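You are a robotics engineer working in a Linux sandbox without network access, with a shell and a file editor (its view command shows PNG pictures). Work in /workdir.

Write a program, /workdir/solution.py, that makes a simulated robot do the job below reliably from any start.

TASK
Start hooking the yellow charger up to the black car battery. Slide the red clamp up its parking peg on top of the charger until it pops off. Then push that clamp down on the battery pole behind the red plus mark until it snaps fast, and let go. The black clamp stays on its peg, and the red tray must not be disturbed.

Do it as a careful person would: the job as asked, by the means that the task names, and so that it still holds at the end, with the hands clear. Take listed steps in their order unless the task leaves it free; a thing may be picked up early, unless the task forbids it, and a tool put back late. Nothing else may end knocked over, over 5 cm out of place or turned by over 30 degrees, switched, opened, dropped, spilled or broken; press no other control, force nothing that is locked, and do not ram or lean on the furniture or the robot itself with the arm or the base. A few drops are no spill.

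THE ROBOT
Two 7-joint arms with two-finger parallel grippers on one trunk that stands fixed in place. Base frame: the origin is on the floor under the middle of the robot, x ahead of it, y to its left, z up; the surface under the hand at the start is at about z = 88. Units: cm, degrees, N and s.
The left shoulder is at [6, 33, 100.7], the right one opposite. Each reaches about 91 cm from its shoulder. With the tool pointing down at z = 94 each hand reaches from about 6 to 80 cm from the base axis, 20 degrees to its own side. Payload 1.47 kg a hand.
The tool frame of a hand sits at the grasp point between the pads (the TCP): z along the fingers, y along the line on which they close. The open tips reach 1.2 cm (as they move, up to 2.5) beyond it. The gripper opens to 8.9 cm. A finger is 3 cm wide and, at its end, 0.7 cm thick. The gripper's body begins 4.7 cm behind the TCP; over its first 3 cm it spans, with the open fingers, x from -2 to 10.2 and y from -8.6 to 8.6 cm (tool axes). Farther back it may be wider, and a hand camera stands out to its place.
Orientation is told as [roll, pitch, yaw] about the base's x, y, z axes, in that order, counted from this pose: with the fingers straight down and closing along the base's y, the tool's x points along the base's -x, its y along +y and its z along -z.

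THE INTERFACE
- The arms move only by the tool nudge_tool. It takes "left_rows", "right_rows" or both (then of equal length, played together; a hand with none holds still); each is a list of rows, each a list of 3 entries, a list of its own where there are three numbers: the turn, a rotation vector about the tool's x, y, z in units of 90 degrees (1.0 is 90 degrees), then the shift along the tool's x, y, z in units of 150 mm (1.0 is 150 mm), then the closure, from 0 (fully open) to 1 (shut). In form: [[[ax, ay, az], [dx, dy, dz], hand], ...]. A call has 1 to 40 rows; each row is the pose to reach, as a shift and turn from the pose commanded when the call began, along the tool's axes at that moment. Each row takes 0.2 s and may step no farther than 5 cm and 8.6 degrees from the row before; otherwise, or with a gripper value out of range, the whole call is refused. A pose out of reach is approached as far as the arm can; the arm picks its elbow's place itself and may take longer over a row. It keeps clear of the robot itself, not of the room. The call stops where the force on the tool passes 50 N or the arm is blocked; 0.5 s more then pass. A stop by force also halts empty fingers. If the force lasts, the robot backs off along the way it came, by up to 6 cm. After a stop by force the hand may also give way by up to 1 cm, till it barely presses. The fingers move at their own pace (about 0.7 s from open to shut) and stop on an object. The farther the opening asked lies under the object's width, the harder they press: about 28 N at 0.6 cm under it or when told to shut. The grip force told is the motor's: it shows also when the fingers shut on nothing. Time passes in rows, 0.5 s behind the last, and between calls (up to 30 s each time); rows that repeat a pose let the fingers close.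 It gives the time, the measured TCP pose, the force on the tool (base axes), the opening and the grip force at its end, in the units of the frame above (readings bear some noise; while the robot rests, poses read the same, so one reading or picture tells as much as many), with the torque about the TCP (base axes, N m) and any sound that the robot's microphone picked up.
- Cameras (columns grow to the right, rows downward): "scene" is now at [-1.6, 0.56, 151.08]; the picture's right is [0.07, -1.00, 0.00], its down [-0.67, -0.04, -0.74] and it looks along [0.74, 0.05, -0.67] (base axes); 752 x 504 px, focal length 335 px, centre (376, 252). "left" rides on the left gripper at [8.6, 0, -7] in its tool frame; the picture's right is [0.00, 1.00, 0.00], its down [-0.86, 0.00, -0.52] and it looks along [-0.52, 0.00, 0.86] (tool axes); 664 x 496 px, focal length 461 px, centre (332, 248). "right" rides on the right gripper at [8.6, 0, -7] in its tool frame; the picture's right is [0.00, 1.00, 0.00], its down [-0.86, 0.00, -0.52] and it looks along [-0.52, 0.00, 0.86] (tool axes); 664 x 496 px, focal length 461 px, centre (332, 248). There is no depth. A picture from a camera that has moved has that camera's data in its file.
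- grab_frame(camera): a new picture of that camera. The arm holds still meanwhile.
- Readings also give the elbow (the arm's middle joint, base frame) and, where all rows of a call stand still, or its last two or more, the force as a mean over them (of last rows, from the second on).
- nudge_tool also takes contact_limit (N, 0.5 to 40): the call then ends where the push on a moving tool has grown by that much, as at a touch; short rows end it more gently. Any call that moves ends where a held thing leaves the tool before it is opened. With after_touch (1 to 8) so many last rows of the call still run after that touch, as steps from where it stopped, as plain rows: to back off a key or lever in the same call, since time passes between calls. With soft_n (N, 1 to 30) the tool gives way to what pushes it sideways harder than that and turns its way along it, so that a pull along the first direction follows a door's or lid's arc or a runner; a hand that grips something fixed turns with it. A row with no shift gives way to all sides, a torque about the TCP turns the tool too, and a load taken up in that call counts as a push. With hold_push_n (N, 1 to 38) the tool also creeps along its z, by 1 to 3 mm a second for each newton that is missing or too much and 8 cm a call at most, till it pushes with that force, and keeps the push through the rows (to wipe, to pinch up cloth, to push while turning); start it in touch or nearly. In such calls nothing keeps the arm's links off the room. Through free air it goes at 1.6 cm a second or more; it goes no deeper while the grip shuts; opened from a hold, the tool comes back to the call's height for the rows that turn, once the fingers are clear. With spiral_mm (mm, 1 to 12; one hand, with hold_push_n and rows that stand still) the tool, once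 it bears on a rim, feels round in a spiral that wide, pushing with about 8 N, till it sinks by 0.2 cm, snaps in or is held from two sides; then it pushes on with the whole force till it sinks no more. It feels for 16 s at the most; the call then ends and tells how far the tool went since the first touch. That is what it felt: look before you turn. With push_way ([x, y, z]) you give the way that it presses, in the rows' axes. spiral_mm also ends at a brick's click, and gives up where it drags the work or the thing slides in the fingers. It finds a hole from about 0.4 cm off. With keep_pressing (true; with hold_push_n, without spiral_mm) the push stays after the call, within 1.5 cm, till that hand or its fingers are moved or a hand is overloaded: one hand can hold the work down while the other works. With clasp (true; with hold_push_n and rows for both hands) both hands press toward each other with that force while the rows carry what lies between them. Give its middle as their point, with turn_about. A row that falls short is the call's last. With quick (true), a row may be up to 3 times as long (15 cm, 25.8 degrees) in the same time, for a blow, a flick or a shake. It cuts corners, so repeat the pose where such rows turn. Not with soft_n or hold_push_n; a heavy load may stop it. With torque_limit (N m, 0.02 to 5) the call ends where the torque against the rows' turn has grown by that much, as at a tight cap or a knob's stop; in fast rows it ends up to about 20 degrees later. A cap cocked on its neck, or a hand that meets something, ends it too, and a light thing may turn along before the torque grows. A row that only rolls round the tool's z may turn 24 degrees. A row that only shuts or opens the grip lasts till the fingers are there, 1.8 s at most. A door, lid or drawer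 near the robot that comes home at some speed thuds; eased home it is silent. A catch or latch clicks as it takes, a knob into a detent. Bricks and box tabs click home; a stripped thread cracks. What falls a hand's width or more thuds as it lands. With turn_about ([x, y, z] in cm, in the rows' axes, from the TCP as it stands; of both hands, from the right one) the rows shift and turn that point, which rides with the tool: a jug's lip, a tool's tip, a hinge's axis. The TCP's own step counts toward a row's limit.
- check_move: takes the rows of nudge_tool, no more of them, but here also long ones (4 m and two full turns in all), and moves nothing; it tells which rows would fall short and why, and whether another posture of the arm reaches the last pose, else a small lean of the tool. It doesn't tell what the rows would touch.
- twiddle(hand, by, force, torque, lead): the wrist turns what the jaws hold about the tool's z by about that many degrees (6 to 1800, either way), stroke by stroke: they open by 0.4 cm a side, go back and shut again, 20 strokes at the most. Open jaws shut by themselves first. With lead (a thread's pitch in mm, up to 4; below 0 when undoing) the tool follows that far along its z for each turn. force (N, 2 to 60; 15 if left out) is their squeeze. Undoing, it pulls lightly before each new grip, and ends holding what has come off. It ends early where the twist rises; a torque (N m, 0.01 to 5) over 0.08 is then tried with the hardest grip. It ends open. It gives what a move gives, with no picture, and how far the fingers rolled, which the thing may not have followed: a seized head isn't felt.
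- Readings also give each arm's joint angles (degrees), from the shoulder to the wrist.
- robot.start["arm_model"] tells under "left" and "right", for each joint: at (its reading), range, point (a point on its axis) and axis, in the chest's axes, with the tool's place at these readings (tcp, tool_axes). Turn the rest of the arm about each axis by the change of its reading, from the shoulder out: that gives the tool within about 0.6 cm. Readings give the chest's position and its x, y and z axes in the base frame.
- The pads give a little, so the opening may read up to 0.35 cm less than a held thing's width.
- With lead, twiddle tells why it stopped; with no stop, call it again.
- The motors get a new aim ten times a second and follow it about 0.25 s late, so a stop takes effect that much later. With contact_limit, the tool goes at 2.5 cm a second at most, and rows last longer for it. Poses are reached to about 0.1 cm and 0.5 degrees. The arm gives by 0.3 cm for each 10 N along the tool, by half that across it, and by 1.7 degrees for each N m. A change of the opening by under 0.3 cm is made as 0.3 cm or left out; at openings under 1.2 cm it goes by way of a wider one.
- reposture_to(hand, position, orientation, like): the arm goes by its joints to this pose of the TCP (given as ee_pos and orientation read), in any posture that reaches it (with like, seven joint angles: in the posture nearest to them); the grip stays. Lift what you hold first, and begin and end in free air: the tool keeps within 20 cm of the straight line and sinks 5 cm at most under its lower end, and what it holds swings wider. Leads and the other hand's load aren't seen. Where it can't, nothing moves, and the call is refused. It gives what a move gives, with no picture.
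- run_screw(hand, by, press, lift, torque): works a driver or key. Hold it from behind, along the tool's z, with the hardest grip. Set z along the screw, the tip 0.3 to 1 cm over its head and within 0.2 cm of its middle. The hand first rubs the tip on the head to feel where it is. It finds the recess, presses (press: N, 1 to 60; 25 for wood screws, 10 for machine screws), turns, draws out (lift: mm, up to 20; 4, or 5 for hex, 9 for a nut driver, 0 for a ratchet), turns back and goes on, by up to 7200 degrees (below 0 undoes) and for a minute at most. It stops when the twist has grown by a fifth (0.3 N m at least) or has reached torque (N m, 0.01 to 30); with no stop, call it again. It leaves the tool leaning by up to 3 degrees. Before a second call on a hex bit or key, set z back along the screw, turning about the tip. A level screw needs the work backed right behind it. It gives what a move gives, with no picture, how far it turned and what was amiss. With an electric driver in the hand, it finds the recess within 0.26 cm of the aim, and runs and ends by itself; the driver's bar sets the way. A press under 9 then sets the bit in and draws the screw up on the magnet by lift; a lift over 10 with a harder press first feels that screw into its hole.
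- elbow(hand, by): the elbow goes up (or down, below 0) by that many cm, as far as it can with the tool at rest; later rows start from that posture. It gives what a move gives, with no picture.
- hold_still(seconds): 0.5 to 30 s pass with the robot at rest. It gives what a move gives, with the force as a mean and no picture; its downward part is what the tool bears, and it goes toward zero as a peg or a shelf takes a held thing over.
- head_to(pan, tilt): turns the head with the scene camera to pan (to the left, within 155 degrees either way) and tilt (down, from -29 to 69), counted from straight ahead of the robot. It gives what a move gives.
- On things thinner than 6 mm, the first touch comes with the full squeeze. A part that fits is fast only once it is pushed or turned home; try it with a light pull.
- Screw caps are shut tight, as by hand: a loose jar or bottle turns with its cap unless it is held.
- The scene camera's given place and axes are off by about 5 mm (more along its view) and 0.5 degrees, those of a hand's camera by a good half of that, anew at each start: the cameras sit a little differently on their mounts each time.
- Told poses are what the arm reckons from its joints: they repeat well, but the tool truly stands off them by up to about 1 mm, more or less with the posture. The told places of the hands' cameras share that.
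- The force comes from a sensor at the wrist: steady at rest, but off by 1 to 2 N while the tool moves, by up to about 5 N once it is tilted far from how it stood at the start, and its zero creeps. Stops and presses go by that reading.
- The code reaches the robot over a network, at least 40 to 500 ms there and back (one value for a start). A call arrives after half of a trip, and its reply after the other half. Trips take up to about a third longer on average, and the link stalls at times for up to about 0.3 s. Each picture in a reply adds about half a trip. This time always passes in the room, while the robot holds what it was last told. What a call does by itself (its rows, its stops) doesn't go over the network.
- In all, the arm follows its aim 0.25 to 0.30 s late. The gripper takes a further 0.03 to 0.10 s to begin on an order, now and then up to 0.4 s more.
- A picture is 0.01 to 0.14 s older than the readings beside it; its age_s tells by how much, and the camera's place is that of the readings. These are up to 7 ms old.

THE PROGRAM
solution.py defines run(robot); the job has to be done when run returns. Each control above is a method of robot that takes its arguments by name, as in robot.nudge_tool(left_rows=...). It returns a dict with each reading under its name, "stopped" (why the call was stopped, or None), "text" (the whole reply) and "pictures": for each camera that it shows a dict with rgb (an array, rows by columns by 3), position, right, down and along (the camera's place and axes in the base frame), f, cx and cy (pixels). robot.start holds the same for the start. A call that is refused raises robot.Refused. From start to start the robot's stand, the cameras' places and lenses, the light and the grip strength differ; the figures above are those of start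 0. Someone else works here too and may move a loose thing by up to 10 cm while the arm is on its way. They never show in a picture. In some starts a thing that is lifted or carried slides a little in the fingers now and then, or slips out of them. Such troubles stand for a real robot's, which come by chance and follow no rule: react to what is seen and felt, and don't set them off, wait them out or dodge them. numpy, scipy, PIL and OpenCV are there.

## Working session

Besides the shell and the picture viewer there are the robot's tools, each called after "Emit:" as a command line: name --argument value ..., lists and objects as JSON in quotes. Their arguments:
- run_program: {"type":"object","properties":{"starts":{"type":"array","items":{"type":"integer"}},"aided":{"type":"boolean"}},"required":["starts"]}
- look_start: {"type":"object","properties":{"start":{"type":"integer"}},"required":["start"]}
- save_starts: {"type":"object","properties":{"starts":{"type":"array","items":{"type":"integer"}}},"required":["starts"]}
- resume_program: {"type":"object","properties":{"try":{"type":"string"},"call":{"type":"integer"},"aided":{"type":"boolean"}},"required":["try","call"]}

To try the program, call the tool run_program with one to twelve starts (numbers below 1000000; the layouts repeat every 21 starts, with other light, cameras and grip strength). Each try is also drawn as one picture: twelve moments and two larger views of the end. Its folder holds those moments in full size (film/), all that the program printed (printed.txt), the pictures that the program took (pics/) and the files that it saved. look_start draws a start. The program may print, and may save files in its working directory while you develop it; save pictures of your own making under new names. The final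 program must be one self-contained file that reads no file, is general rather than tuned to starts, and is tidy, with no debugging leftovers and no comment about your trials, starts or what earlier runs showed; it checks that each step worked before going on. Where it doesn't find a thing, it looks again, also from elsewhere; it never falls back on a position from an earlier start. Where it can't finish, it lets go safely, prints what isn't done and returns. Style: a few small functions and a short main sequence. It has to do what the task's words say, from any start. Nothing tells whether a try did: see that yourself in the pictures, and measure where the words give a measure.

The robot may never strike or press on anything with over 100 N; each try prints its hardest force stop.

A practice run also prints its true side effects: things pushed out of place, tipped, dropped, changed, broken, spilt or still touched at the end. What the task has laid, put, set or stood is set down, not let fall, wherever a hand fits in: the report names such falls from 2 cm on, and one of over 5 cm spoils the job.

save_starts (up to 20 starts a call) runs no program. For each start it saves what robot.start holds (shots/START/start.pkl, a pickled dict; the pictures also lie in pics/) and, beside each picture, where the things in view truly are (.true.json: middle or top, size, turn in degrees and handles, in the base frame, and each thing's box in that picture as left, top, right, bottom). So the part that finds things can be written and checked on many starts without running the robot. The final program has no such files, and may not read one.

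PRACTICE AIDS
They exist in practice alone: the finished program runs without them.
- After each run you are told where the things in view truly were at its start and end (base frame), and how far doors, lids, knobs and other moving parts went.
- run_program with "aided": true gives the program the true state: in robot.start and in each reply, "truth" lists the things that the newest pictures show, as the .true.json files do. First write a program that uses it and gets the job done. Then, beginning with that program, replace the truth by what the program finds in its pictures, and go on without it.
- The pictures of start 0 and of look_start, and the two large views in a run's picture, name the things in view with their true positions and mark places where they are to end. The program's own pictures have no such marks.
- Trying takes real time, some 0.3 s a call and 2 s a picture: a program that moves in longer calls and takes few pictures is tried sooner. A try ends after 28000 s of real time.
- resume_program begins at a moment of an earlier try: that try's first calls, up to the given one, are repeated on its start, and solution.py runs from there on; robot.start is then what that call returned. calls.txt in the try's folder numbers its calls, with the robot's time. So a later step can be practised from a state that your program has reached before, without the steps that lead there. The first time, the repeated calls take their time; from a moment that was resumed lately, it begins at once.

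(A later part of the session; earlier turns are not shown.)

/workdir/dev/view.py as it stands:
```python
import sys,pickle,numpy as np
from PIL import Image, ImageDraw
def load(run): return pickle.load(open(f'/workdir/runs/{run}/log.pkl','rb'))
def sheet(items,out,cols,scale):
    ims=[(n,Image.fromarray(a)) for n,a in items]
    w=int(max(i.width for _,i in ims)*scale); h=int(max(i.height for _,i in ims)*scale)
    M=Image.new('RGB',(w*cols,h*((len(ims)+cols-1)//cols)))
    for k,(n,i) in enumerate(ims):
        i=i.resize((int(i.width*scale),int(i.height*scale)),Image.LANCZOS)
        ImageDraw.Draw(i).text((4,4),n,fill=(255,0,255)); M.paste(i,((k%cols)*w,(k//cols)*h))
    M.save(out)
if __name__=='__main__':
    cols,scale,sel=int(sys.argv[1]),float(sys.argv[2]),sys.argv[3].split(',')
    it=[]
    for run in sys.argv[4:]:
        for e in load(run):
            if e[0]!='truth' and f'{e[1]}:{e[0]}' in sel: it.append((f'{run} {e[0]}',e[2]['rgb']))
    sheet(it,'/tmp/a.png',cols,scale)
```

Emit:
run_program --starts '[6,11,12,13,14,15,16,17,18,19]' --aided true

```text
start 6: the program ran to its end; ended at 146 s after 75 calls; force stops 0; side effects: none; picture: runs/038_start6/film.png
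truly, at the start (base frame, cm): plus clamp peg middle [79.6, 12.0, 108.0], turned -90.0 degrees; battery plus pole middle [68.6, -21.0, 106.5], turned -90.0 degrees; minus clamp middle [79.6, 4.0, 113.3], turned -90.0 degrees; parts tray middle [42.6, 32.0, 89.5], turned -86.0 degrees
truly, at the end (base frame, cm): plus clamp peg middle [79.6, 12.0, 108.0], turned -90.0 degrees; battery plus pole middle [68.6, -21.0, 106.5], turned -90.0 degrees; minus clamp middle [79.6, 4.0, 113.3], turned -90.0 degrees; parts tray middle [42.6, 32.0, 89.5], turned -86.0 degrees; plus clamp middle [81.7, 18.6, 111.5], turned -89.0 degrees; charger mode switch middle [68.0, 24.0, 97.5], turned to 0.0 degrees (shut 0.0, open 120.0); plus lead middle [75.7, 0.3, 112.1]; load test key middle [67.7, 6.0, 94.2], slid to -0.0 (shut 0.0, open 0.4); minus lead middle [82.1, -8.1, 112.9]; ignition key middle [60.1, 53.0, 94.8], slid to -0.0 (shut 0.0, open 0.4); spark plug box middle [77.4, 17.5, 151.5], turned -91.0 degrees; spark plug box middle [77.6, 22.6, 151.5], turned -90.0 degrees; spark plug box middle [83.5, 17.5, 151.5], turned -93.0 degrees; spark plug box middle [83.6, 22.5, 151.5], turned -93.0 degrees; spark plug box middle [83.8, 27.4, 151.5], turned -87.0 degrees; spark chamber hood middle [70.0, 63.0, 114.2], turned to -0.0 degrees (shut 0.0, open 88.0)
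truly, parts that move: charger mode switch turns from 0 (shut) to 120 (open) degrees: 0 at the start, 0 to 0 on the way, 0 at the end; load test key slides from 0 (shut) to 4 (open) mm: -0 at the start, -0 to -0 on the way, -0 at the end; ignition key slides from 0 (shut) to 4 (open) mm: -0 at the start, -0 to -0 on the way, -0 at the end; chamber air valve turns from 0 (shut) to 90 (open) degrees: -0 at the start, -0 to -0 on the way, -0 at the end; spark chamber hood turns from 0 (shut) to 88 (open) degrees: -0 at the start, -0 to -0 on the way, -0 at the end
Not done: the red clamp did not come off its peg

start 11: the program ran to its end; ended at 109 s after 52 calls; force stops 0; side effects: booster plus lead is still touched; picture: runs/038_start11/film.png
truly, at the start (base frame, cm): plus clamp peg middle [79.6, 17.0, 108.0], turned -90.0 degrees; battery plus pole middle [68.6, -16.0, 106.5], turned -90.0 degrees; minus clamp middle [79.6, 9.0, 113.3], turned -90.0 degrees; parts tray middle [42.6, 37.0, 89.5], turned -86.0 degrees
truly, at the end (base frame, cm): plus clamp peg middle [79.6, 17.0, 108.0], turned -90.0 degrees; battery plus pole middle [68.6, -16.0, 106.5], turned -90.0 degrees; minus clamp middle [79.6, 9.0, 113.3], turned -90.0 degrees; parts tray middle [42.6, 37.0, 89.5], turned -86.0 degrees; plus clamp middle [55.8, 23.9, 120.1], turned -55.0 degrees; plus lead middle [63.4, 9.2, 117.5]; minus lead middle [82.1, -3.1, 112.9]
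truly, parts that move: charger mode switch turns from 0 (shut) to 120 (open) degrees: 0 at the start, 0 to 0 on the way, 0 at the end; load test key slides from 0 (shut) to 4 (open) mm: -0 at the start, -0 to -0 on the way, -0 at the end; ignition key slides from 0 (shut) to 4 (open) mm: -0 at the start, -0 to -0 on the way, -0 at the end; spark chamber hood turns from 0 (shut) to 88 (open) degrees: -0 at the start, -0 to -0 on the way, -0 at the end; chamber air valve turns from 0 (shut) to 90 (open) degrees: -0 at the start, -0 to -0 on the way, -0 at the end
Not done: the red clamp or the plus mark was not found

start 12: the program ran to its end; ended at 196 s after 90 calls; force stops 0; side effects: none; picture: runs/038_start12/film.png
truly, at the start (base frame, cm): plus clamp peg middle [84.6, 17.0, 108.0], turned -90.0 degrees; battery plus pole middle [73.6, -16.0, 106.5], turned -90.0 degrees; minus clamp middle [84.6, 9.0, 113.3], turned -90.0 degrees; parts tray middle [47.6, 37.0, 89.5], turned -86.0 degrees
truly, at the end (base frame, cm): plus clamp peg middle [84.6, 17.0, 108.0], turned -90.0 degrees; battery plus pole middle [73.6, -16.0, 106.5], turned -90.0 degrees; minus clamp middle [84.6, 9.0, 113.3], turned -90.0 degrees; parts tray middle [47.6, 37.0, 89.5], turned -86.0 degrees; plus lead middle [72.8, -13.4, 109.5]; plus clamp middle [73.6, -16.0, 111.8], turned -115.0 degrees; minus lead middle [87.1, -3.1, 112.9]; load test key middle [72.7, 11.0, 94.2], slid to -0.0 (shut 0.0, open 0.4); charger mode switch middle [73.0, 29.0, 97.5], turned to 0.0 degrees (shut 0.0, open 120.0)
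truly, parts that move: charger mode switch turns from 0 (shut) to 120 (open) degrees: 0 at the start, 0 to 0 on the way, 0 at the end; load test key slides from 0 (shut) to 4 (open) mm: -0 at the start, -0 to -0 on the way, -0 at the end; ignition key slides from 0 (shut) to 4 (open) mm: -0 at the start, -0 to -0 on the way, -0 at the end; spark chamber hood turns from 0 (shut) to 88 (open) degrees: -0 at the start, -0 to -0 on the way, -0 at the end; chamber air valve turns from 0 (shut) to 90 (open) degrees: -0 at the start, -0 to -0 on the way, -0 at the end
The red clamp is fast on the plus pole.

start 13: the program ran to its end; ended at 106 s after 59 calls; force stops 0; side effects: none; picture: runs/038_start13/film.png
truly, at the start (base frame, cm): plus clamp peg middle [79.6, 17.0, 108.0], turned -90.0 degrees; battery plus pole middle [68.6, -16.0, 106.5], turned -90.0 degrees; minus clamp middle [79.6, 9.0, 113.3], turned -90.0 degrees; parts tray middle [42.6, 37.0, 89.5], turned -86.0 degrees
truly, at the end (base frame, cm): plus clamp peg middle [79.6, 17.0, 108.0], turned -90.0 degrees; battery plus pole middle [68.6, -16.0, 106.5], turned -90.0 degrees; minus clamp middle [79.6, 9.0, 113.3], turned -90.0 degrees; parts tray middle [42.6, 37.0, 89.5], turned -86.0 degrees; plus clamp middle [77.4, 22.1, 108.4], turned -117.0 degrees; plus lead middle [67.6, 8.5, 105.2]; charger mode switch middle [68.0, 29.0, 97.5], turned to 0.0 degrees (shut 0.0, open 120.0); load test key middle [67.7, 11.0, 94.2], slid to -0.0 (shut 0.0, open 0.4); minus lead middle [82.1, -3.1, 112.9]; spark plug box middle [77.4, 22.5, 151.5], turned -91.0 degrees; spark plug box middle [77.6, 27.6, 151.5], turned -90.0 degrees; spark plug box middle [83.5, 22.5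, 151.5], turned -93.0 degrees; spark plug box middle [83.6, 27.5, 151.5], turned -93.0 degrees; spark plug box middle [83.8, 32.4, 151.5], turned -87.0 degrees; ignition key middle [60.1, 58.0, 94.8], slid to -0.0 (shut 0.0, open 0.4); spark plug box middle [83.6, 37.7, 151.5], turned -87.0 degrees
truly, parts that move: charger mode switch turns from 0 (shut) to 120 (open) degrees: 0 at the start, 0 to 0 on the way, 0 at the end; load test key slides from 0 (shut) to 4 (open) mm: -0 at the start, -0 to -0 on the way, -0 at the end; ignition key slides from 0 (shut) to 4 (open) mm: -0 at the start, -0 to -0 on the way, -0 at the end; spark chamber hood turns from 0 (shut) to 88 (open) degrees: -0 at the start, -0 to -0 on the way, -0 at the end; chamber air valve turns from 0 (shut) to 90 (open) degrees: -0 at the start, -0 to -0 on the way, -0 at the end
Not done: the red clamp was not found from close up

start 14: the program ran to its end; ended at 192 s after 89 calls; force stops 0; side effects: none; picture: runs/038_start14/film.png
truly, at the start (base frame, cm): plus clamp peg middle [84.6, 17.0, 108.0], turned -90.0 degrees; battery plus pole middle [73.6, -16.0, 106.5], turned -90.0 degrees; minus clamp middle [84.6, 9.0, 113.3], turned -90.0 degrees; parts tray middle [47.6, 37.0, 89.5], turned -86.0 degrees
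truly, at the end (base frame, cm): plus clamp peg middle [84.6, 17.0, 108.0], turned -90.0 degrees; battery plus pole middle [73.6, -16.0, 106.5], turned -90.0 degrees; minus clamp middle [84.6, 9.0, 113.3], turned -90.0 degrees; parts tray middle [47.6, 37.0, 89.5], turned -86.0 degrees; plus lead middle [73.0, -13.7, 109.3]; plus clamp middle [73.6, -16.0, 111.8], turned -112.0 degrees; minus lead middle [87.1, -3.1, 112.9]; charger mode switch middle [73.0, 29.0, 97.5], turned to 0.0 degrees (shut 0.0, open 120.0); spray can middle [85.9, -37.3, 157.7], turned -86.0 degrees; spray can middle [85.9, -45.6, 157.7], turned -93.0 degrees; spray can middle [85.3, -28.4, 157.7], turned -90.0 degrees
truly, parts that move: charger mode switch turns from 0 (shut) to 120 (open) degrees: 0 at the start, 0 to 0 on the way, 0 at the end; load test key slides from 0 (shut) to 4 (open) mm: -0 at the start, -0 to -0 on the way, -0 at the end; ignition key slides from 0 (shut) to 4 (open) mm: -0 at the start, -0 to -0 on the way, -0 at the end; chamber air valve turns from 0 (shut) to 90 (open) degrees: -0 at the start, -0 to -0 on the way, -0 at the end; spark chamber hood turns from 0 (shut) to 88 (open) degrees: -0 at the start, -0 to -0 on the way, -0 at the end
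The red clamp is fast on the plus pole.

start 15: the program ran to its end; ended at 179 s after 87 calls; force stops 0; side effects: none; picture: runs/038_start15/film.png
truly, at the start (base frame, cm): battery plus pole middle [68.6, -16.0, 106.5], turned -90.0 degrees; minus clamp middle [79.6, 9.0, 113.3], turned -90.0 degrees; parts tray middle [42.6, 37.0, 89.5], turned -86.0 degrees
truly, at the end (base frame, cm): plus clamp peg middle [79.6, 17.0, 108.0], turned -90.0 degrees; battery plus pole middle [68.6, -16.0, 106.5], turned -90.0 degrees; minus clamp middle [79.6, 9.0, 113.3], turned -90.0 degrees; parts tray middle [42.6, 37.0, 89.5], turned -86.0 degrees; plus lead middle [67.8, -13.5, 109.5]; plus clamp middle [68.6, -16.0, 111.8], turned -115.0 degrees; minus lead middle [82.1, -3.1, 112.9]; charger mode switch middle [68.0, 29.0, 97.5], turned to 0.0 degrees (shut 0.0, open 120.0); spray can middle [80.9, -45.6, 157.7], turned -93.0 degrees; spray can middle [80.9, -37.3, 157.7], turned -86.0 degrees; spray can middle [80.3, -28.4, 157.7], turned -90.0 degrees
truly, parts that move: charger mode switch turns from 0 (shut) to 120 (open) degrees: 0 at the start, 0 to 0 on the way, 0 at the end; load test key slides from 0 (shut) to 4 (open) mm: -0 at the start, -0 to -0 on the way, -0 at the end; ignition key slides from 0 (shut) to 4 (open) mm: -0 at the start, -0 to -0 on the way, -0 at the end; spark chamber hood turns from 0 (shut) to 88 (open) degrees: -0 at the start, -0 to -0 on the way, -0 at the end; chamber air valve turns from 0 (shut) to 90 (open) degrees: -0 at the start, -0 to -0 on the way, -0 at the end
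The red clamp is fast on the plus pole.

start 16: the program ran to its end; ended at 192 s after 82 calls; force stops 0; side effects: booster plus lead is still touched; picture: runs/038_start16/film.png
truly, at the start (base frame, cm): plus clamp peg middle [84.6, 17.0, 108.0], turned -90.0 degrees; battery plus pole middle [73.6, -16.0, 106.5], turned -90.0 degrees; minus clamp middle [84.6, 9.0, 113.3], turned -90.0 degrees; parts tray middle [47.6, 37.0, 89.5], turned -86.0 degrees
truly, at the end (base frame, cm): plus clamp peg middle [84.6, 17.0, 108.0], turned -90.0 degrees; battery plus pole middle [73.6, -16.0, 106.5], turned -90.0 degrees; minus clamp middle [84.6, 9.0, 113.3], turned -90.0 degrees; parts tray middle [47.6, 37.0, 89.5], turned -86.0 degrees; plus clamp middle [60.8, 5.2, 113.6], turned -41.0 degrees; plus lead middle [70.2, -2.2, 114.1]; minus lead middle [87.1, -3.1, 112.9]; load test key middle [72.7, 11.0, 94.2], slid to -0.0 (shut 0.0, open 0.4); charger mode switch middle [73.0, 29.0, 97.5], turned to 0.0 degrees (shut 0.0, open 120.0)
truly, parts that move: charger mode switch turns from 0 (shut) to 120 (open) degrees: 0 at the start, 0 to 0 on the way, 0 at the end; load test key slides from 0 (shut) to 4 (open) mm: -0 at the start, -0 to -0 on the way, -0 at the end; ignition key slides from 0 (shut) to 4 (open) mm: -0 at the start, -0 to -0 on the way, -0 at the end; spark chamber hood turns from 0 (shut) to 88 (open) degrees: -0 at the start, -0 to -0 on the way, -0 at the end; chamber air valve turns from 0 (shut) to 90 (open) degrees: -0 at the start, -0 to -0 on the way, -0 at the end
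Not done: the red clamp did not stay on the plus pole

start 17: the program ran to its end; ended at 180 s after 83 calls; force stops 0; side effects: none; picture: runs/038_start17/film.png
truly, at the start (base frame, cm): plus clamp peg middle [79.6, 17.0, 108.0], turned -90.0 degrees; battery plus pole middle [68.6, -16.0, 106.5], turned -90.0 degrees; minus clamp middle [79.6, 9.0, 113.3], turned -90.0 degrees; parts tray middle [42.6, 37.0, 89.5], turned -86.0 degrees
truly, at the end (base frame, cm): plus clamp peg middle [79.6, 17.0, 108.0], turned -90.0 degrees; battery plus pole middle [68.6, -16.0, 106.5], turned -90.0 degrees; minus clamp middle [79.6, 9.0, 113.3], turned -90.0 degrees; parts tray middle [42.6, 37.0, 89.5], turned -86.0 degrees; plus lead middle [67.8, -13.5, 109.4]; plus clamp middle [68.6, -16.0, 111.8], turned -115.0 degrees; minus lead middle [82.1, -3.1, 112.9]; load test key middle [67.7, 11.0, 94.2], slid to -0.0 (shut 0.0, open 0.4); charger mode switch middle [68.0, 29.0, 97.5], turned to 0.0 degrees (shut 0.0, open 120.0); spray can middle [80.9, -37.3, 157.7], turned -86.0 degrees; spray can middle [80.9, -45.6, 157.7], turned -93.0 degrees; spray can middle [80.3, -28.4, 157.7], turned -90.0 degrees
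truly, parts that move: charger mode switch turns from 0 (shut) to 120 (open) degrees: 0 at the start, 0 to 0 on the way, 0 at the end; load test key slides from 0 (shut) to 4 (open) mm: -0 at the start, -0 to -0 on the way, -0 at the end; ignition key slides from 0 (shut) to 4 (open) mm: -0 at the start, -0 to -0 on the way, -0 at the end; chamber air valve turns from 0 (shut) to 90 (open) degrees: -0 at the start, -0 to -0 on the way, -0 at the end; spark chamber hood turns from 0 (shut) to 88 (open) degrees: -0 at the start, -0 to -0 on the way, -0 at the end
The red clamp is fast on the plus pole.

start 18: the program ran to its end; ended at 203 s after 79 calls; force stops 0; side effects: none; picture: runs/038_start18/film.png
truly, at the start (base frame, cm): plus clamp peg middle [84.6, 17.0, 108.0], turned -90.0 degrees; battery plus pole middle [73.6, -16.0, 106.5], turned -90.0 degrees; minus clamp middle [84.6, 9.0, 113.3], turned -90.0 degrees; parts tray middle [47.6, 37.0, 89.5], turned -86.0 degrees
truly, at the end (base frame, cm): plus clamp peg middle [84.6, 17.0, 108.0], turned -90.0 degrees; battery plus pole middle [73.6, -16.0, 106.5], turned -90.0 degrees; minus clamp middle [84.6, 9.0, 113.3], turned -90.0 degrees; parts tray middle [47.6, 37.0, 89.5], turned -86.0 degrees; plus lead middle [72.7, -13.5, 109.4]; plus clamp middle [73.6, -16.0, 111.8], turned -115.0 degrees; minus lead middle [87.1, -3.1, 112.9]; load test key middle [72.7, 11.0, 94.2], slid to -0.0 (shut 0.0, open 0.4); charger mode switch middle [73.0, 29.0, 97.5], turned to 0.0 degrees (shut 0.0, open 120.0); spray can middle [85.9, -37.3, 157.7], turned -86.0 degrees; spray can middle [85.3, -28.4, 157.7], turned -90.0 degrees
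truly, parts that move: charger mode switch turns from 0 (shut) to 120 (open) degrees: 0 at the start, 0 to 0 on the way, 0 at the end; load test key slides from 0 (shut) to 4 (open) mm: -0 at the start, -0 to -0 on the way, -0 at the end; ignition key slides from 0 (shut) to 4 (open) mm: -0 at the start, -0 to -0 on the way, -0 at the end; spark chamber hood turns from 0 (shut) to 88 (open) degrees: -0 at the start, -0 to -0 on the way, -0 at the end; chamber air valve turns from 0 (shut) to 90 (open) degrees: -0 at the start, -0 to -0 on the way, -0 at the end
The red clamp is fast on the plus pole.

start 19: the program ran to its end; ended at 104 s after 59 calls; force stops 0; side effects: none; picture: runs/038_start19/film.png
truly, at the start (base frame, cm): plus clamp peg middle [79.6, 17.0, 108.0], turned -90.0 degrees; battery plus pole middle [68.6, -16.0, 106.5], turned -90.0 degrees; minus clamp middle [79.6, 9.0, 113.3], turned -90.0 degrees; parts tray middle [42.6, 37.0, 89.5], turned -86.0 degrees
truly, at the end (base frame, cm): plus clamp peg middle [79.6, 17.0, 108.0], turned -90.0 degrees; battery plus pole middle [68.6, -16.0, 106.5], turned -90.0 degrees; minus clamp middle [79.6, 9.0, 113.3], turned -90.0 degrees; parts tray middle [42.6, 37.0, 89.5], turned -86.0 degrees; plus clamp middle [77.4, 24.4, 111.4], turned -79.0 degrees; charger mode switch middle [68.0, 29.0, 97.5], turned to 0.0 degrees (shut 0.0, open 120.0); plus lead middle [75.0, 5.4, 112.3]; load test key middle [67.7, 11.0, 94.2], slid to -0.0 (shut 0.0, open 0.4); minus lead middle [82.1, -3.1, 112.9]; ignition key middle [60.1, 58.0, 94.8], slid to -0.0 (shut 0.0, open 0.4); spark chamber hood middle [70.0, 68.0, 114.2], turned to -0.0 degrees (shut 0.0, open 88.0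)
truly, parts that move: charger mode switch turns from 0 (shut) to 120 (open) degrees: 0 at the start, 0 to 0 on the way, 0 at the end; load test key slides from 0 (shut) to 4 (open) mm: -0 at the start, -0 to -0 on the way, -0 at the end; ignition key slides from 0 (shut) to 4 (open) mm: -0 at the start, -0 to -0 on the way, -0 at the end; chamber air valve turns from 0 (shut) to 90 (open) degrees: -0 at the start, -0 to -0 on the way, -0 at the end; spark chamber hood turns from 0 (shut) to 88 (open) degrees: -0 at the start, -0 to -0 on the way, -0 at the end
Not done: the red clamp was not found from close up
```

```bash
cd /workdir && tail -42 runs/038_start16/log.txt | cut -c1-250; python3 dev/view.py 3 0.8 right:straighten,right:stands_on_pole 038_start16
```

```text
37 survey l 93.2 [53.99, -3.06, 122.03] F [-0.2, -0.7, -0.5] w 8.88 [-31.8, 0.0, 0.0] T [0.01, -0.05, 0.06] q [27, -1, 15, 130, 17, -40, -13] 
39 measure l 96.4 [65.31, -9.45, 115.21] F [-0.1, 0.1, -0.2] w 8.88 [-25.2, 9.8, -0.0] T [0.02, -0.02, -0.03] q [39, 24, 8, 97, 47, -31, -42] 
41 measure l 99.0 [64.24, -18.83, 114.2] F [0.0, -0.1, -0.5] w 8.88 [-25.2, 9.9, -0.0] T [0.0, -0.06, -0.01] q [56, 40, -1, 68, 77, -30, -69] 
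43 watch_pole r 103.0 [65.24, -33.86, 114.42] F [-0.4, 0.2, 0.1] w 8.88 [65.1, -0.0, -0.1] T [-0.03, 0.01, -0.05] q [103, -102, -67, 105, -34, 46, -54] 
45 pull_off_peg l 105.6 [72.47, 24.88, 117.99] F [-0.1, 0.2, -0.4] w 8.88 [-0.0, 10.1, -0.2] T [0.02, -0.06, -0.06] q [26, 9, -12, 115, 31, -27, -23] 
46 measure l 107.7 [75.5, 29.88, 115.06] F [-0.1, 0.2, -0.4] w 8.88 [0.0, 9.8, 0.4] T [0.02, -0.06, -0.07] q [11, 15, -7, 114, 7, -29, -4] 
48 measure l 110.2 [78.51, 20.81, 114.0] F [-0.1, 0.3, -0.1] w 8.88 [-0.0, 9.9, -0.1] T [0.02, -0.01, -0.07] q [30, 25, -15, 101, 32, -27, -19] 
51 pull_off_peg l 113.0 [79.24, 23.34, 112.16] F [-0.3, 0.1, 0.2] w 5.2 [0.1, 10.3, -0.1] T [0.02, 0.03, -0.04] q [23, 26, -11, 103, 23, -29, -13] 
52 pull_off_peg l 116.8 [86.24, 23.31, 112.26] F [0.3, 0.2, -0.2] w 5.2 [-0.1, 10.4, -0.1] T [0.02, -0.03, -0.05] q [21, 39, -14, 82, 24, -20, -12] 
53 pull_off_peg l 118.1 [86.32, 23.34, 112.18] F [0.3, 0.1, -0.4] w 5.2 [-0.0, 10.4, -0.1] T [0.02, -0.05, -0.04] q [21, 39, -14, 81, 24, -20, -12] 
54 pull_off_peg l 123.3 [86.31, 23.29, 112.19] F [-0.2, -0.3, 0.2] w 2.6 [-0.0, 10.3, -0.1] T [0.03, 0.01, -0.01] q [21, 39, -14, 81, 24, -20, -12] 
# squint -0.27 -0.28
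55 pull_off_peg l 128.4 [86.32, 23.28, 117.26] F [0.0, 0.2, -0.9] w 2.55 [-0.0, 10.3, -0.1] T [0.03, 0.0, -0.07] q [25, 37, -21, 78, 27, -13, -12] 
# collar [ 87.5   24.87 107.99] mark [ 70.1  -19.04 105.24] pole [ 73.45 -15.93 107.42] squint -0.28 displaced [ 0.36 -0.17 -0.16]
56 carry_to_pol l 130.5 [77.28, 23.16, 120.22] F [0.1, -0.7, -1.5] w 2.52 [-4.7, 10.0, 0.1] T [0.07, -0.1, 0.05] q [17, 15, -6, 103, 17, -20, -14] 
57 carry_to_pol l 135.6 [73.34, -15.87, 123.62] F [-0.1, 0.6, -1.2] w 2.52 [-25.1, 10.1, -0.0] T [0.05, -0.06, -0.06] q [64, 48, -47, 59, 38, 4, -4] 
58 carry_to_pol l 137.6 [73.49, -15.83, 115.94] F [0.5, 0.6, 3.0] w 2.52 [-25.0, 9.9, -0.1] T [0.06, -0.04, -0.05] q [62, 48, -36, 67, 38, -8, -10] 
# lean 0.29 [-7.29  0.    0.96] 21.5
60 straighten l 142.2 [74.88, -16.62, 118.3] F [-0.3, 0.5, -0.3] w 2.52 [-25.1, 31.5, -0.1] T [0.03, -0.03, -0.04] q [45, 59, -36, 23, 23, 42, 9] 
# lean 0.28 [-7.26  0.   -1.85] -0.75
62 push_on_pole l 146.1 [75.32, -16.79, 116.67] F [-0.1, 0.4, -0.9] w 2.52 [-25.0, 31.7, 0.0] T [0.01, -0.06, -0.05] q [46, 57, -31, 30, 17, 38, 10] 
63 push_on_pole l 148.0 [75.17, -16.72, 115.68] F [0.1, 0.6, -0.8] w 2.52 [-25.0, 31.7, 0.0] T [-0.01, -0.04, -0.08] q [49, 54, -32, 38, 17, 33, 9] 
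64 push_on_pole l 150.0 [75.11, -16.75, 115.45] F [0.0, -0.2, 0.5] w 2.52 [-25.1, 31.4, -0.1] T [-0.01, 0.0, -0.03] q [50, 53, -32, 40, 17, 32, 8] ["stopped in row 6 (left hand): the force on the tool changed by as much as was asked; the commanded po
# touch [0.78 0.04 0.  ]
65 press_home l 151.5 [75.06, -16.75, 115.45] F [1.3, -0.3, 4.2] w 2.52 [-25.1, 31.1, -0.1] T [0.02, 0.0, -0.04] q [50, 52, -32, 41, 17, 31, 8] 
66 press_home l 152.9 [75.07, -16.75, 115.44] F [1.8, -1.2, 7.2] w 2.52 [-25.3, 31.3, -0.1] T [0.01, 0.03, -0.03] q [50, 53, -31, 41, 17, 31, 8] 
67 press_home l 154.4 [75.03, -16.74, 115.46] F [3.3, -0.8, 10.8] w 2.52 [-24.8, 31.1, -0.1] T [0.03, 0.06, -0.09] q [50, 52, -32, 42, 17, 31, 9] 
68 press_home l 156.0 [75.04, -16.73, 115.45] F [1.4, -1.1, 13.4] w 2.52 [-25.3, 31.1, -0.3] T [0.0, 0.11, -0.06] q [50, 52, -31, 42, 17, 31, 8] 
69 press_home l 157.4 [75.07, -16.73, 115.44] F [1.3, -0.4, 16.3] w 2.52 [-25.6, 31.3, -0.4] T [0.03, 0.18, -0.09] q [50, 53, -31, 41, 17, 31, 8] 
70 press_home l 158.9 [75.02, -16.78, 115.43] F [2.1, -1.0, 19.6] w 2.52 [-24.7, 31.2, 0.3] T [0.08, 0.14, -0.02] q [50, 53, -32, 41, 17, 31, 9] 
71 press_home l 160.4 [75.17, -16.83, 115.32] F [7.7, -5.3, 23.1] w 2.52 [-25.1, 31.4, -0.1] T [0.2, 0.23, -0.02] q [49, 53, -31, 40, 17, 32, 9] ['heard: snap']
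72 press_home l 162.2 [75.2, -16.85, 115.3] F [-11.0, 7.0, 8.4] w 2.55 [-25.0, 31.9, 0.0] T [-0.02, -0.15, -0.06] q [48, 54, -31, 37, 17, 34, 9] 
73 press_home l 163.7 [75.19, -16.84, 115.31] F [-3.5, 1.2, 6.3] w 2.55 [-25.2, 31.9, -0.1] T [0.19, -0.02, 0.0] q [49, 54, -31, 38, 17, 33, 9] 
74 press_home l 164.9 [75.19, -16.83, 115.31] F [-1.9, 0.9, 3.6] w 2.52 [-24.8, 31.9, -0.1] T [0.13, 0.08, -0.09] q [49, 54, -31, 38, 17, 33, 9] 
75 press_home l 166.2 [75.19, -16.83, 115.31] F [-1.2, -0.2, 2.8] w 2.52 [-24.9, 31.8, -0.1] T [0.31, 0.1, -0.02] q [49, 54, -31, 38, 17, 33, 9] 
76 press_home l 167.5 [75.18, -16.84, 115.31] F [-1.5, -2.0, 1.7] w 2.52 [-25.4, 31.7, -0.1] T [0.23, 0.3, 0.08] q [49, 53, -31, 39, 17, 32, 8] 
77 let_go l 169.7 [75.34, -16.78, 115.31] F [0.1, 0.3, -0.4] w 5.12 [-25.4, 31.0, -0.2] T [-0.01, -0.02, -0.05] q [49, 53, -31, 40, 17, 31, 8] 
78 let_go l 172.8 [70.83, -14.62, 115.38] F [0.0, 0.6, 0.0] w 5.12 [-25.4, 31.0, -0.2] T [-0.02, 0.01, -0.08] q [61, 37, -34, 69, 14, 19, 7] 
79 let_go l 176.1 [72.79, -5.67, 119.3] F [0.8, 0.3, -1.4] w 5.12 [-25.4, 31.0, -0.1] T [0.02, -0.04, -0.06] q [53, 27, -29, 76, 17, 20, -3] ['heard: pop']
80 let_go l 182.2 [62.51, -0.64, 122.0] F [3.1, 1.2, -3.5] w 5.05 [-24.5, 30.7, 0.8] T [0.15, -0.16, 0.02] q [72, 1, -41, 104, -17, 16, 19] ["stopped in row 26 (left hand): the force on the tool changed by as much as was asked; the commanded pose now
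81 let_go l 185.8 [74.38, -2.1, 122.26] F [0.5, 0.1, -0.9] w 5.12 [-24.9, 30.9, 0.4] T [0.05, 0.03, -0.05] q [48, 26, -28, 72, 19, 24, -8] 
82 let_go l 191.9 [63.46, 2.94, 125.31] F [0.6, 0.1, -1.5] w 5.12 [-24.8, 30.8, 0.4] T [0.04, -0.01, -0.03] q [62, -1, -34, 101, -9, 20, 9] 
```

View /tmp/a.png

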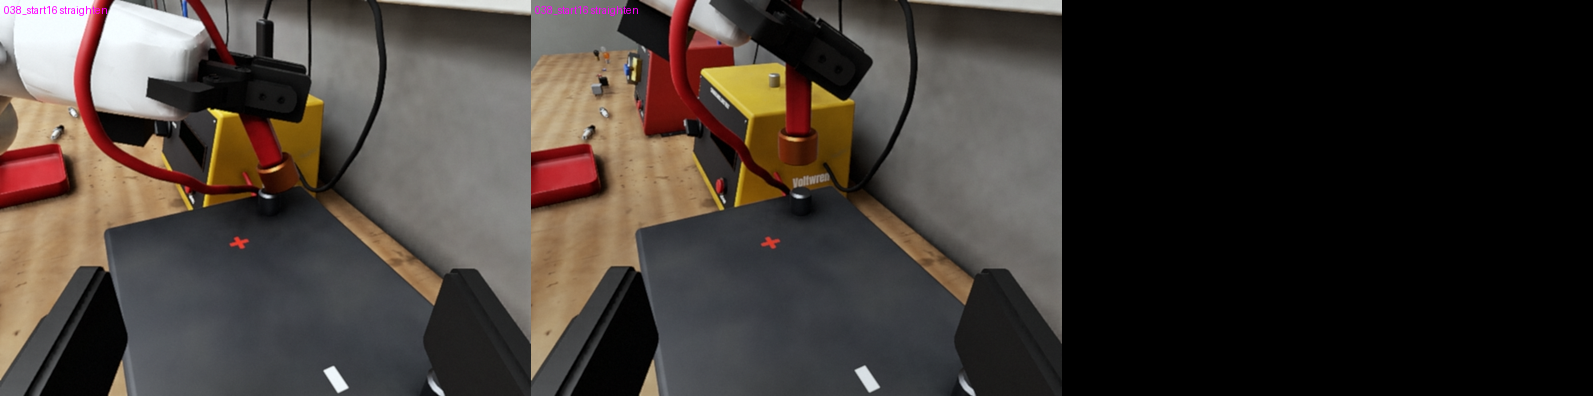

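```bash
cd /workdir && tail -32 runs/038_start6/log.txt | cut -c1-150,200-300; grep -E 'dropped|set_aside' runs/038_start{11,13,19}/log.txt | cut -c1-120; python3 - <<'E'
import sys; sys.path.insert(0,'dev')
from view import *
it=[]
for run in ['038_start6','038_start19','038_start13','038_start11']:
    L=load(run); k=[i for i,e in enumerate(L) if e[0]=='set_aside'][0]
    sel=[e for e in L[k:] if e[0]=='set_aside']+[e for e in L[k:] if e[0]=='measure'][2:]
    it+=[(run+e[0],e[2]['rgb']) for e in (sel*4)[:4]]
sheet(it,'/tmp/a.png',4,0.6)
E
```

```text
28 set_aside l 59.9 [82.48, 19.33, 124.23] F [-2.5, -2.2, -2.4] w 2.59 [-0.0, 10.1, -0.1] T [0.16, -0.26, 0.25] q [48, 35, -46, 78, 47, -3, -21] 
29 set_aside l 67.6 [82.42, 19.43, 111.77] F [-2.3, -2.0, -0.9] w 2.59 [-0.0, 9.7, -0.3] T [0.08, -0.24, 0.24] q [28, 35, -14, 90, 34, -26, -20] ["sto changed by as much as was asked; the commanded pose now lies on the row's line, as far along as the 
30 set_aside l 70.0 [82.42, 19.43, 111.76] F [-2.0, -1.5, -0.9] w 8.83 [0.0, 9.9, 0.1] T [0.07, -0.2, 0.2] q [28, 35, -14, 90, 34, -26, -20] 
31 set_aside l 79.1 [62.45, 19.44, 111.77] F [-2.0, -1.6, -1.3] w 8.83 [0.1, 9.9, 0.0] T [0.08, -0.26, 0.22] q [37, 2, -8, 135, 41, -45, -26] 
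33 survey r 83.3 [49.97, -25.95, 124.0] F [0.0, 0.4, 0.3] w 8.88 [15.0, 0.0, 0.0] T [-0.02, 0.11, 0.03] q [21, -38, -15, 157, -12, -30, 1] 
35 survey l 85.4 [53.94, 22.01, 124.0] F [-2.3, -1.7, -1.3] w 8.83 [-11.8, 0.0, -0.0] T [-0.01, -0.21, 0.28] q [13, -25, 1, 150, 5, -34, -3] 
37 survey l 87.3 [54.01, -3.01, 122.02] F [-2.3, -1.2, -1.1] w 8.83 [-32.0, 0.1, 0.1] T [-0.07, -0.18, 0.28] q [27, -2, 14, 131, 17, -40, -12] 
39 measure l 90.3 [60.71, -14.42, 115.11] F [-2.0, -1.4, -1.0] w 8.83 [-24.9, 10.1, -0.1] T [-0.01, -0.22, 0.27] q [46, 27, 12, 90, 62, -37, -57] 
41 measure l 92.7 [59.59, -23.95, 114.16] F [-2.3, -1.3, -0.9] w 8.83 [-24.9, 10.1, -0.1] T [-0.01, -0.23, 0.28] q [56, 49, 12, 49, 86, -40, -88] 
43 watch_pole r 96.6 [60.77, -39.07, 114.07] F [0.2, 0.5, 0.2] w 8.88 [64.8, -0.1, 0.0] T [0.0, 0.14, 0.03] q [92, -102, -68, 110, -26, 50, -57] 
45 pull_off_peg l 99.3 [68.26, 19.75, 117.23] F [-2.3, -1.9, -0.9] w 8.83 [-0.1, 10.0, -0.2] T [0.08, -0.22, 0.25] q [24, 6, 1, 118, 49, -34, -38] 
46 measure l 101.1 [71.37, 24.68, 114.12] F [-2.4, -2.1, -1.2] w 8.83 [0.1, 10.2, 0.3] T [0.09, -0.26, 0.27] q [15, 10, 0, 120, 28, -34, -21] 
48 measure l 103.7 [74.31, 15.66, 113.25] F [-1.9, -1.4, -1.0] w 8.83 [-0.0, 10.0, -0.2] T [0.08, -0.21, 0.21] q [31, 22, -5, 104, 49, -34, -35] 
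51 pull_off_peg l 106.4 [76.66, 19.17, 110.2] F [-2.3, -1.9, -1.2] w 5.16 [-0.0, 10.0, -0.2] T [0.08, -0.24, 0.26] q [23, 26, -3, 105, 35, -36, -24] 
52 pull_off_peg l 109.1 [80.47, 18.99, 110.26] F [-2.2, -1.8, -0.7] w 5.16 [-0.0, 10.2, -0.2] T [0.08, -0.2, 0.24] q [23, 32, -5, 95, 37, -31, -26] ["ol changed by as much as was asked; the commanded pose now lies on the row's line, as far along as th
53 pull_off_peg l 111.0 [80.47, 19.02, 110.26] F [-2.7, -1.8, -0.5] w 5.16 [0.1, 10.1, -0.2] T [0.07, -0.14, 0.24] q [23, 32, -5, 95, 37, -31, -26] 
54 pull_off_peg l 113.0 [71.45, 19.04, 110.23] F [-2.1, -1.4, -1.0] w 5.16 [-0.1, 10.0, -0.2] T [0.08, -0.22, 0.19] q [24, 18, -1, 118, 35, -40, -23] 
55 pull_off_peg l 115.2 [71.46, 19.07, 110.22] F [-2.1, -1.4, -1.0] w 8.83 [-0.0, 9.5, -0.1] T [0.07, -0.21, 0.19] q [24, 18, -1, 118, 35, -41, -23] 
56 measure l 117.0 [71.33, 24.75, 114.24] F [-2.3, -1.7, -0.7] w 8.83 [0.1, 10.1, 0.3] T [0.08, -0.2, 0.23] q [18, 10, -3, 121, 27, -34, -20] 
58 measure l 119.5 [74.32, 15.63, 113.2] F [-2.4, -1.5, -0.8] w 8.83 [-0.1, 10.0, -0.2] T [0.08, -0.2, 0.19] q [31, 22, -5, 104, 48, -34, -35] 
61 pull_off_peg l 122.1 [76.59, 19.15, 110.23] F [-2.3, -1.5, -0.9] w 5.16 [-0.1, 10.1, -0.2] T [0.08, -0.21, 0.2] q [23, 25, -2, 106, 35, -36, -24] 
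62 pull_off_peg l 124.8 [80.44, 18.99, 110.19] F [-2.4, -1.5, -0.6] w 5.16 [-0.0, 10.2, -0.2] T [0.09, -0.18, 0.19] q [23, 32, -5, 95, 36, -31, -26] [ool changed by as much as was asked; the commanded pose now lies on the row's line, as far along as t
63 pull_off_peg l 126.6 [80.44, 19.0, 110.19] F [-2.5, -1.5, -0.5] w 5.16 [-0.1, 10.1, -0.2] T [0.08, -0.15, 0.22] q [23, 32, -5, 95, 36, -31, -25] 
64 pull_off_peg l 128.6 [71.45, 18.98, 110.19] F [-2.5, -1.6, -0.7] w 5.16 [-0.1, 10.0, -0.2] T [0.08, -0.19, 0.22] q [24, 18, -1, 118, 35, -40, -23] 
65 pull_off_peg l 130.9 [71.47, 19.0, 110.19] F [-2.2, -1.5, -0.9] w 8.83 [-0.1, 10.0, -0.2] T [0.08, -0.2, 0.21] q [24, 18, -1, 118, 35, -40, -23] 
66 measure l 132.7 [71.3, 24.74, 114.23] F [-2.0, -1.3, -0.8] w 8.83 [0.1, 10.1, 0.3] T [0.05, -0.2, 0.17] q [18, 10, -3, 121, 27, -34, -20] 
68 measure l 135.1 [74.26, 15.68, 113.22] F [-2.3, -1.6, -0.8] w 8.83 [-0.1, 10.0, -0.2] T [0.07, -0.2, 0.23] q [31, 22, -5, 104, 48, -35, -35] 
71 pull_off_peg l 137.8 [76.74, 19.06, 110.14] F [-2.1, -1.3, -0.9] w 5.16 [0.1, 10.1, 0.3] T [0.06, -0.21, 0.18] q [23, 26, -2, 105, 35, -35, -25] 
72 pull_off_peg l 140.5 [80.46, 19.01, 110.14] F [-5.7, -1.5, -0.1] w 5.16 [0.0, 10.2, 0.3] T [0.11, 0.0, 0.2] q [23, 32, -5, 95, 37, -31, -26] ["stophanged by as much as was asked; the commanded pose now lies on the row's line, as far along as the to
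73 pull_off_peg l 142.3 [80.45, 19.01, 110.14] F [-2.8, -1.6, -0.6] w 5.16 [0.0, 10.1, 0.3] T [0.1, -0.17, 0.22] q [23, 32, -5, 95, 37, -31, -26] 
74 pull_off_peg l 144.3 [71.45, 19.01, 110.17] F [-2.2, -1.2, -1.1] w 5.16 [0.0, 10.1, 0.2] T [0.06, -0.24, 0.16] q [24, 18, -1, 117, 36, -40, -24] 
75 pull_off_peg l 146.3 [71.47, 19.01, 110.18] F [-2.3, -1.4, -1.0] w 8.83 [0.0, 10.1, 0.2] T [0.07, -0.23, 0.19] q [24, 18, -1, 117, 36, -40, -24] 
runs/038_start11/log.txt:# dropped 0.73 0.2 0.61
runs/038_start11/log.txt:26 set_aside l 54.5 [73.57, 17.02, 124.57] F [-0.5, 1.3, -0.7] w 0.61 [-3.7, 10.2, 0.2] T [-0.0
runs/038_start11/log.txt:27 set_aside l 57.2 [70.5, 24.19, 124.45] F [-0.7, 0.7, -1.0] w 0.61 [0.1, 10.1, -0.4] T [-0.06
runs/038_start11/log.txt:28 set_aside l 61.5 [81.58, 24.14, 124.67] F [-0.9, 0.9, -1.1] w 0.61 [-0.0, 10.0, -0.4] T [-0.
runs/038_start11/log.txt:29 set_aside l 65.0 [81.53, 24.16, 120.68] F [-0.6, 1.1, 0.9] w 0.61 [-0.0, 10.0, -0.4] T [-0.0
runs/038_start11/log.txt:30 set_aside l 66.5 [81.62, 24.17, 121.38] F [-0.8, 0.5, -0.7] w 0.61 [-0.0, 10.0, -0.4] T [-0.
runs/038_start11/log.txt:31 set_aside l 69.0 [81.65, 24.16, 121.41] F [-0.4, 1.2, -0.5] w 8.9 [0.1, 10.0, -0.2] T [-0.08
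runs/038_start11/log.txt:32 set_aside l 71.1 [81.59, 21.68, 121.39] F [-0.4, 1.2, -0.3] w 8.9 [-0.0, 10.0, -0.2] T [-0.0
runs/038_start11/log.txt:33 set_aside l 80.3 [61.59, 21.61, 121.45] F [-0.3, 1.3, -0.6] w 8.9 [-0.0, 9.9, -0.2] T [-0.1,
runs/038_start13/log.txt:# dropped 0.52 0.6 0.0
runs/038_start13/log.txt:28 set_aside l 49.2 [74.82, 16.81, 124.03] F [0.7, -1.1, -1.1] w 0.0 [-2.7, 9.8, 0.0] T [-0.02,
runs/038_start13/log.txt:29 set_aside l 51.5 [70.97, 24.04, 124.21] F [0.8, -1.1, -1.2] w 0.0 [-0.1, 10.4, 0.3] T [-0.02
runs/038_start13/log.txt:30 set_aside l 55.5 [82.01, 24.01, 124.2] F [0.4, -1.1, -1.4] w 0.0 [-0.2, 10.4, 0.3] T [-0.02,
runs/038_start13/log.txt:31 set_aside l 60.1 [82.04, 23.97, 117.77] F [0.7, -0.9, 0.5] w 0.0 [-0.2, 9.8, 0.2] T [-0.02, 
runs/038_start13/log.txt:32 set_aside l 61.1 [82.04, 23.99, 118.54] F [0.7, -0.8, -0.4] w 0.0 [-0.2, 10.3, 0.1] T [-0.02
runs/038_start13/log.txt:33 set_aside l 63.4 [82.05, 24.01, 118.55] F [0.7, -0.5, -0.2] w 8.84 [-0.2, 10.3, 0.1] T [-0.0
runs/038_start13/log.txt:34 set_aside l 65.2 [82.06, 21.46, 118.58] F [0.5, -0.8, 0.0] w 8.84 [-0.2, 10.3, 0.1] T [-0.04
runs/038_start13/log.txt:35 set_aside l 74.2 [62.07, 21.4, 118.52] F [0.7, -1.0, -0.3] w 8.84 [-0.2, 10.3, 0.2] T [-0.02
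runs/038_start19/log.txt:# dropped 0.1 0.66 0.0
runs/038_start19/log.txt:26 set_aside l 44.7 [79.62, 16.96, 124.37] F [-0.4, 0.2, -1.7] w 0.0 [-0.5, 10.0, -0.2] T [0.06
runs/038_start19/log.txt:27 set_aside l 47.5 [70.54, 24.06, 124.48] F [0.3, 0.8, -1.4] w 0.0 [-0.0, 10.0, -0.1] T [0.07,
runs/038_start19/log.txt:28 set_aside l 51.5 [81.57, 24.1, 124.36] F [0.1, 0.3, -1.8] w 0.0 [-0.0, 10.0, -0.1] T [0.07, 
runs/038_start19/log.txt:29 set_aside l 56.4 [81.48, 24.24, 116.58] F [-0.4, 1.3, 1.0] w 0.0 [-0.0, 10.2, -0.2] T [0.06,
runs/038_start19/log.txt:30 set_aside l 57.4 [81.61, 24.16, 117.39] F [-0.1, 0.7, -0.8] w 0.0 [-0.0, 10.0, -0.2] T [0.03
runs/038_start19/log.txt:31 set_aside l 59.6 [81.57, 24.15, 117.36] F [-0.2, 0.5, -0.2] w 8.88 [-0.0, 9.9, -0.2] T [0.04
runs/038_start19/log.txt:32 set_aside l 61.4 [81.53, 21.66, 117.39] F [0.0, 0.7, -0.5] w 8.88 [-0.0, 9.9, -0.2] T [0.04,
runs/038_start19/log.txt:33 set_aside l 70.3 [61.49, 21.71, 117.39] F [0.4, 0.7, -0.4] w 8.88 [-0.0, 9.9, -0.2] T [0.04,
```

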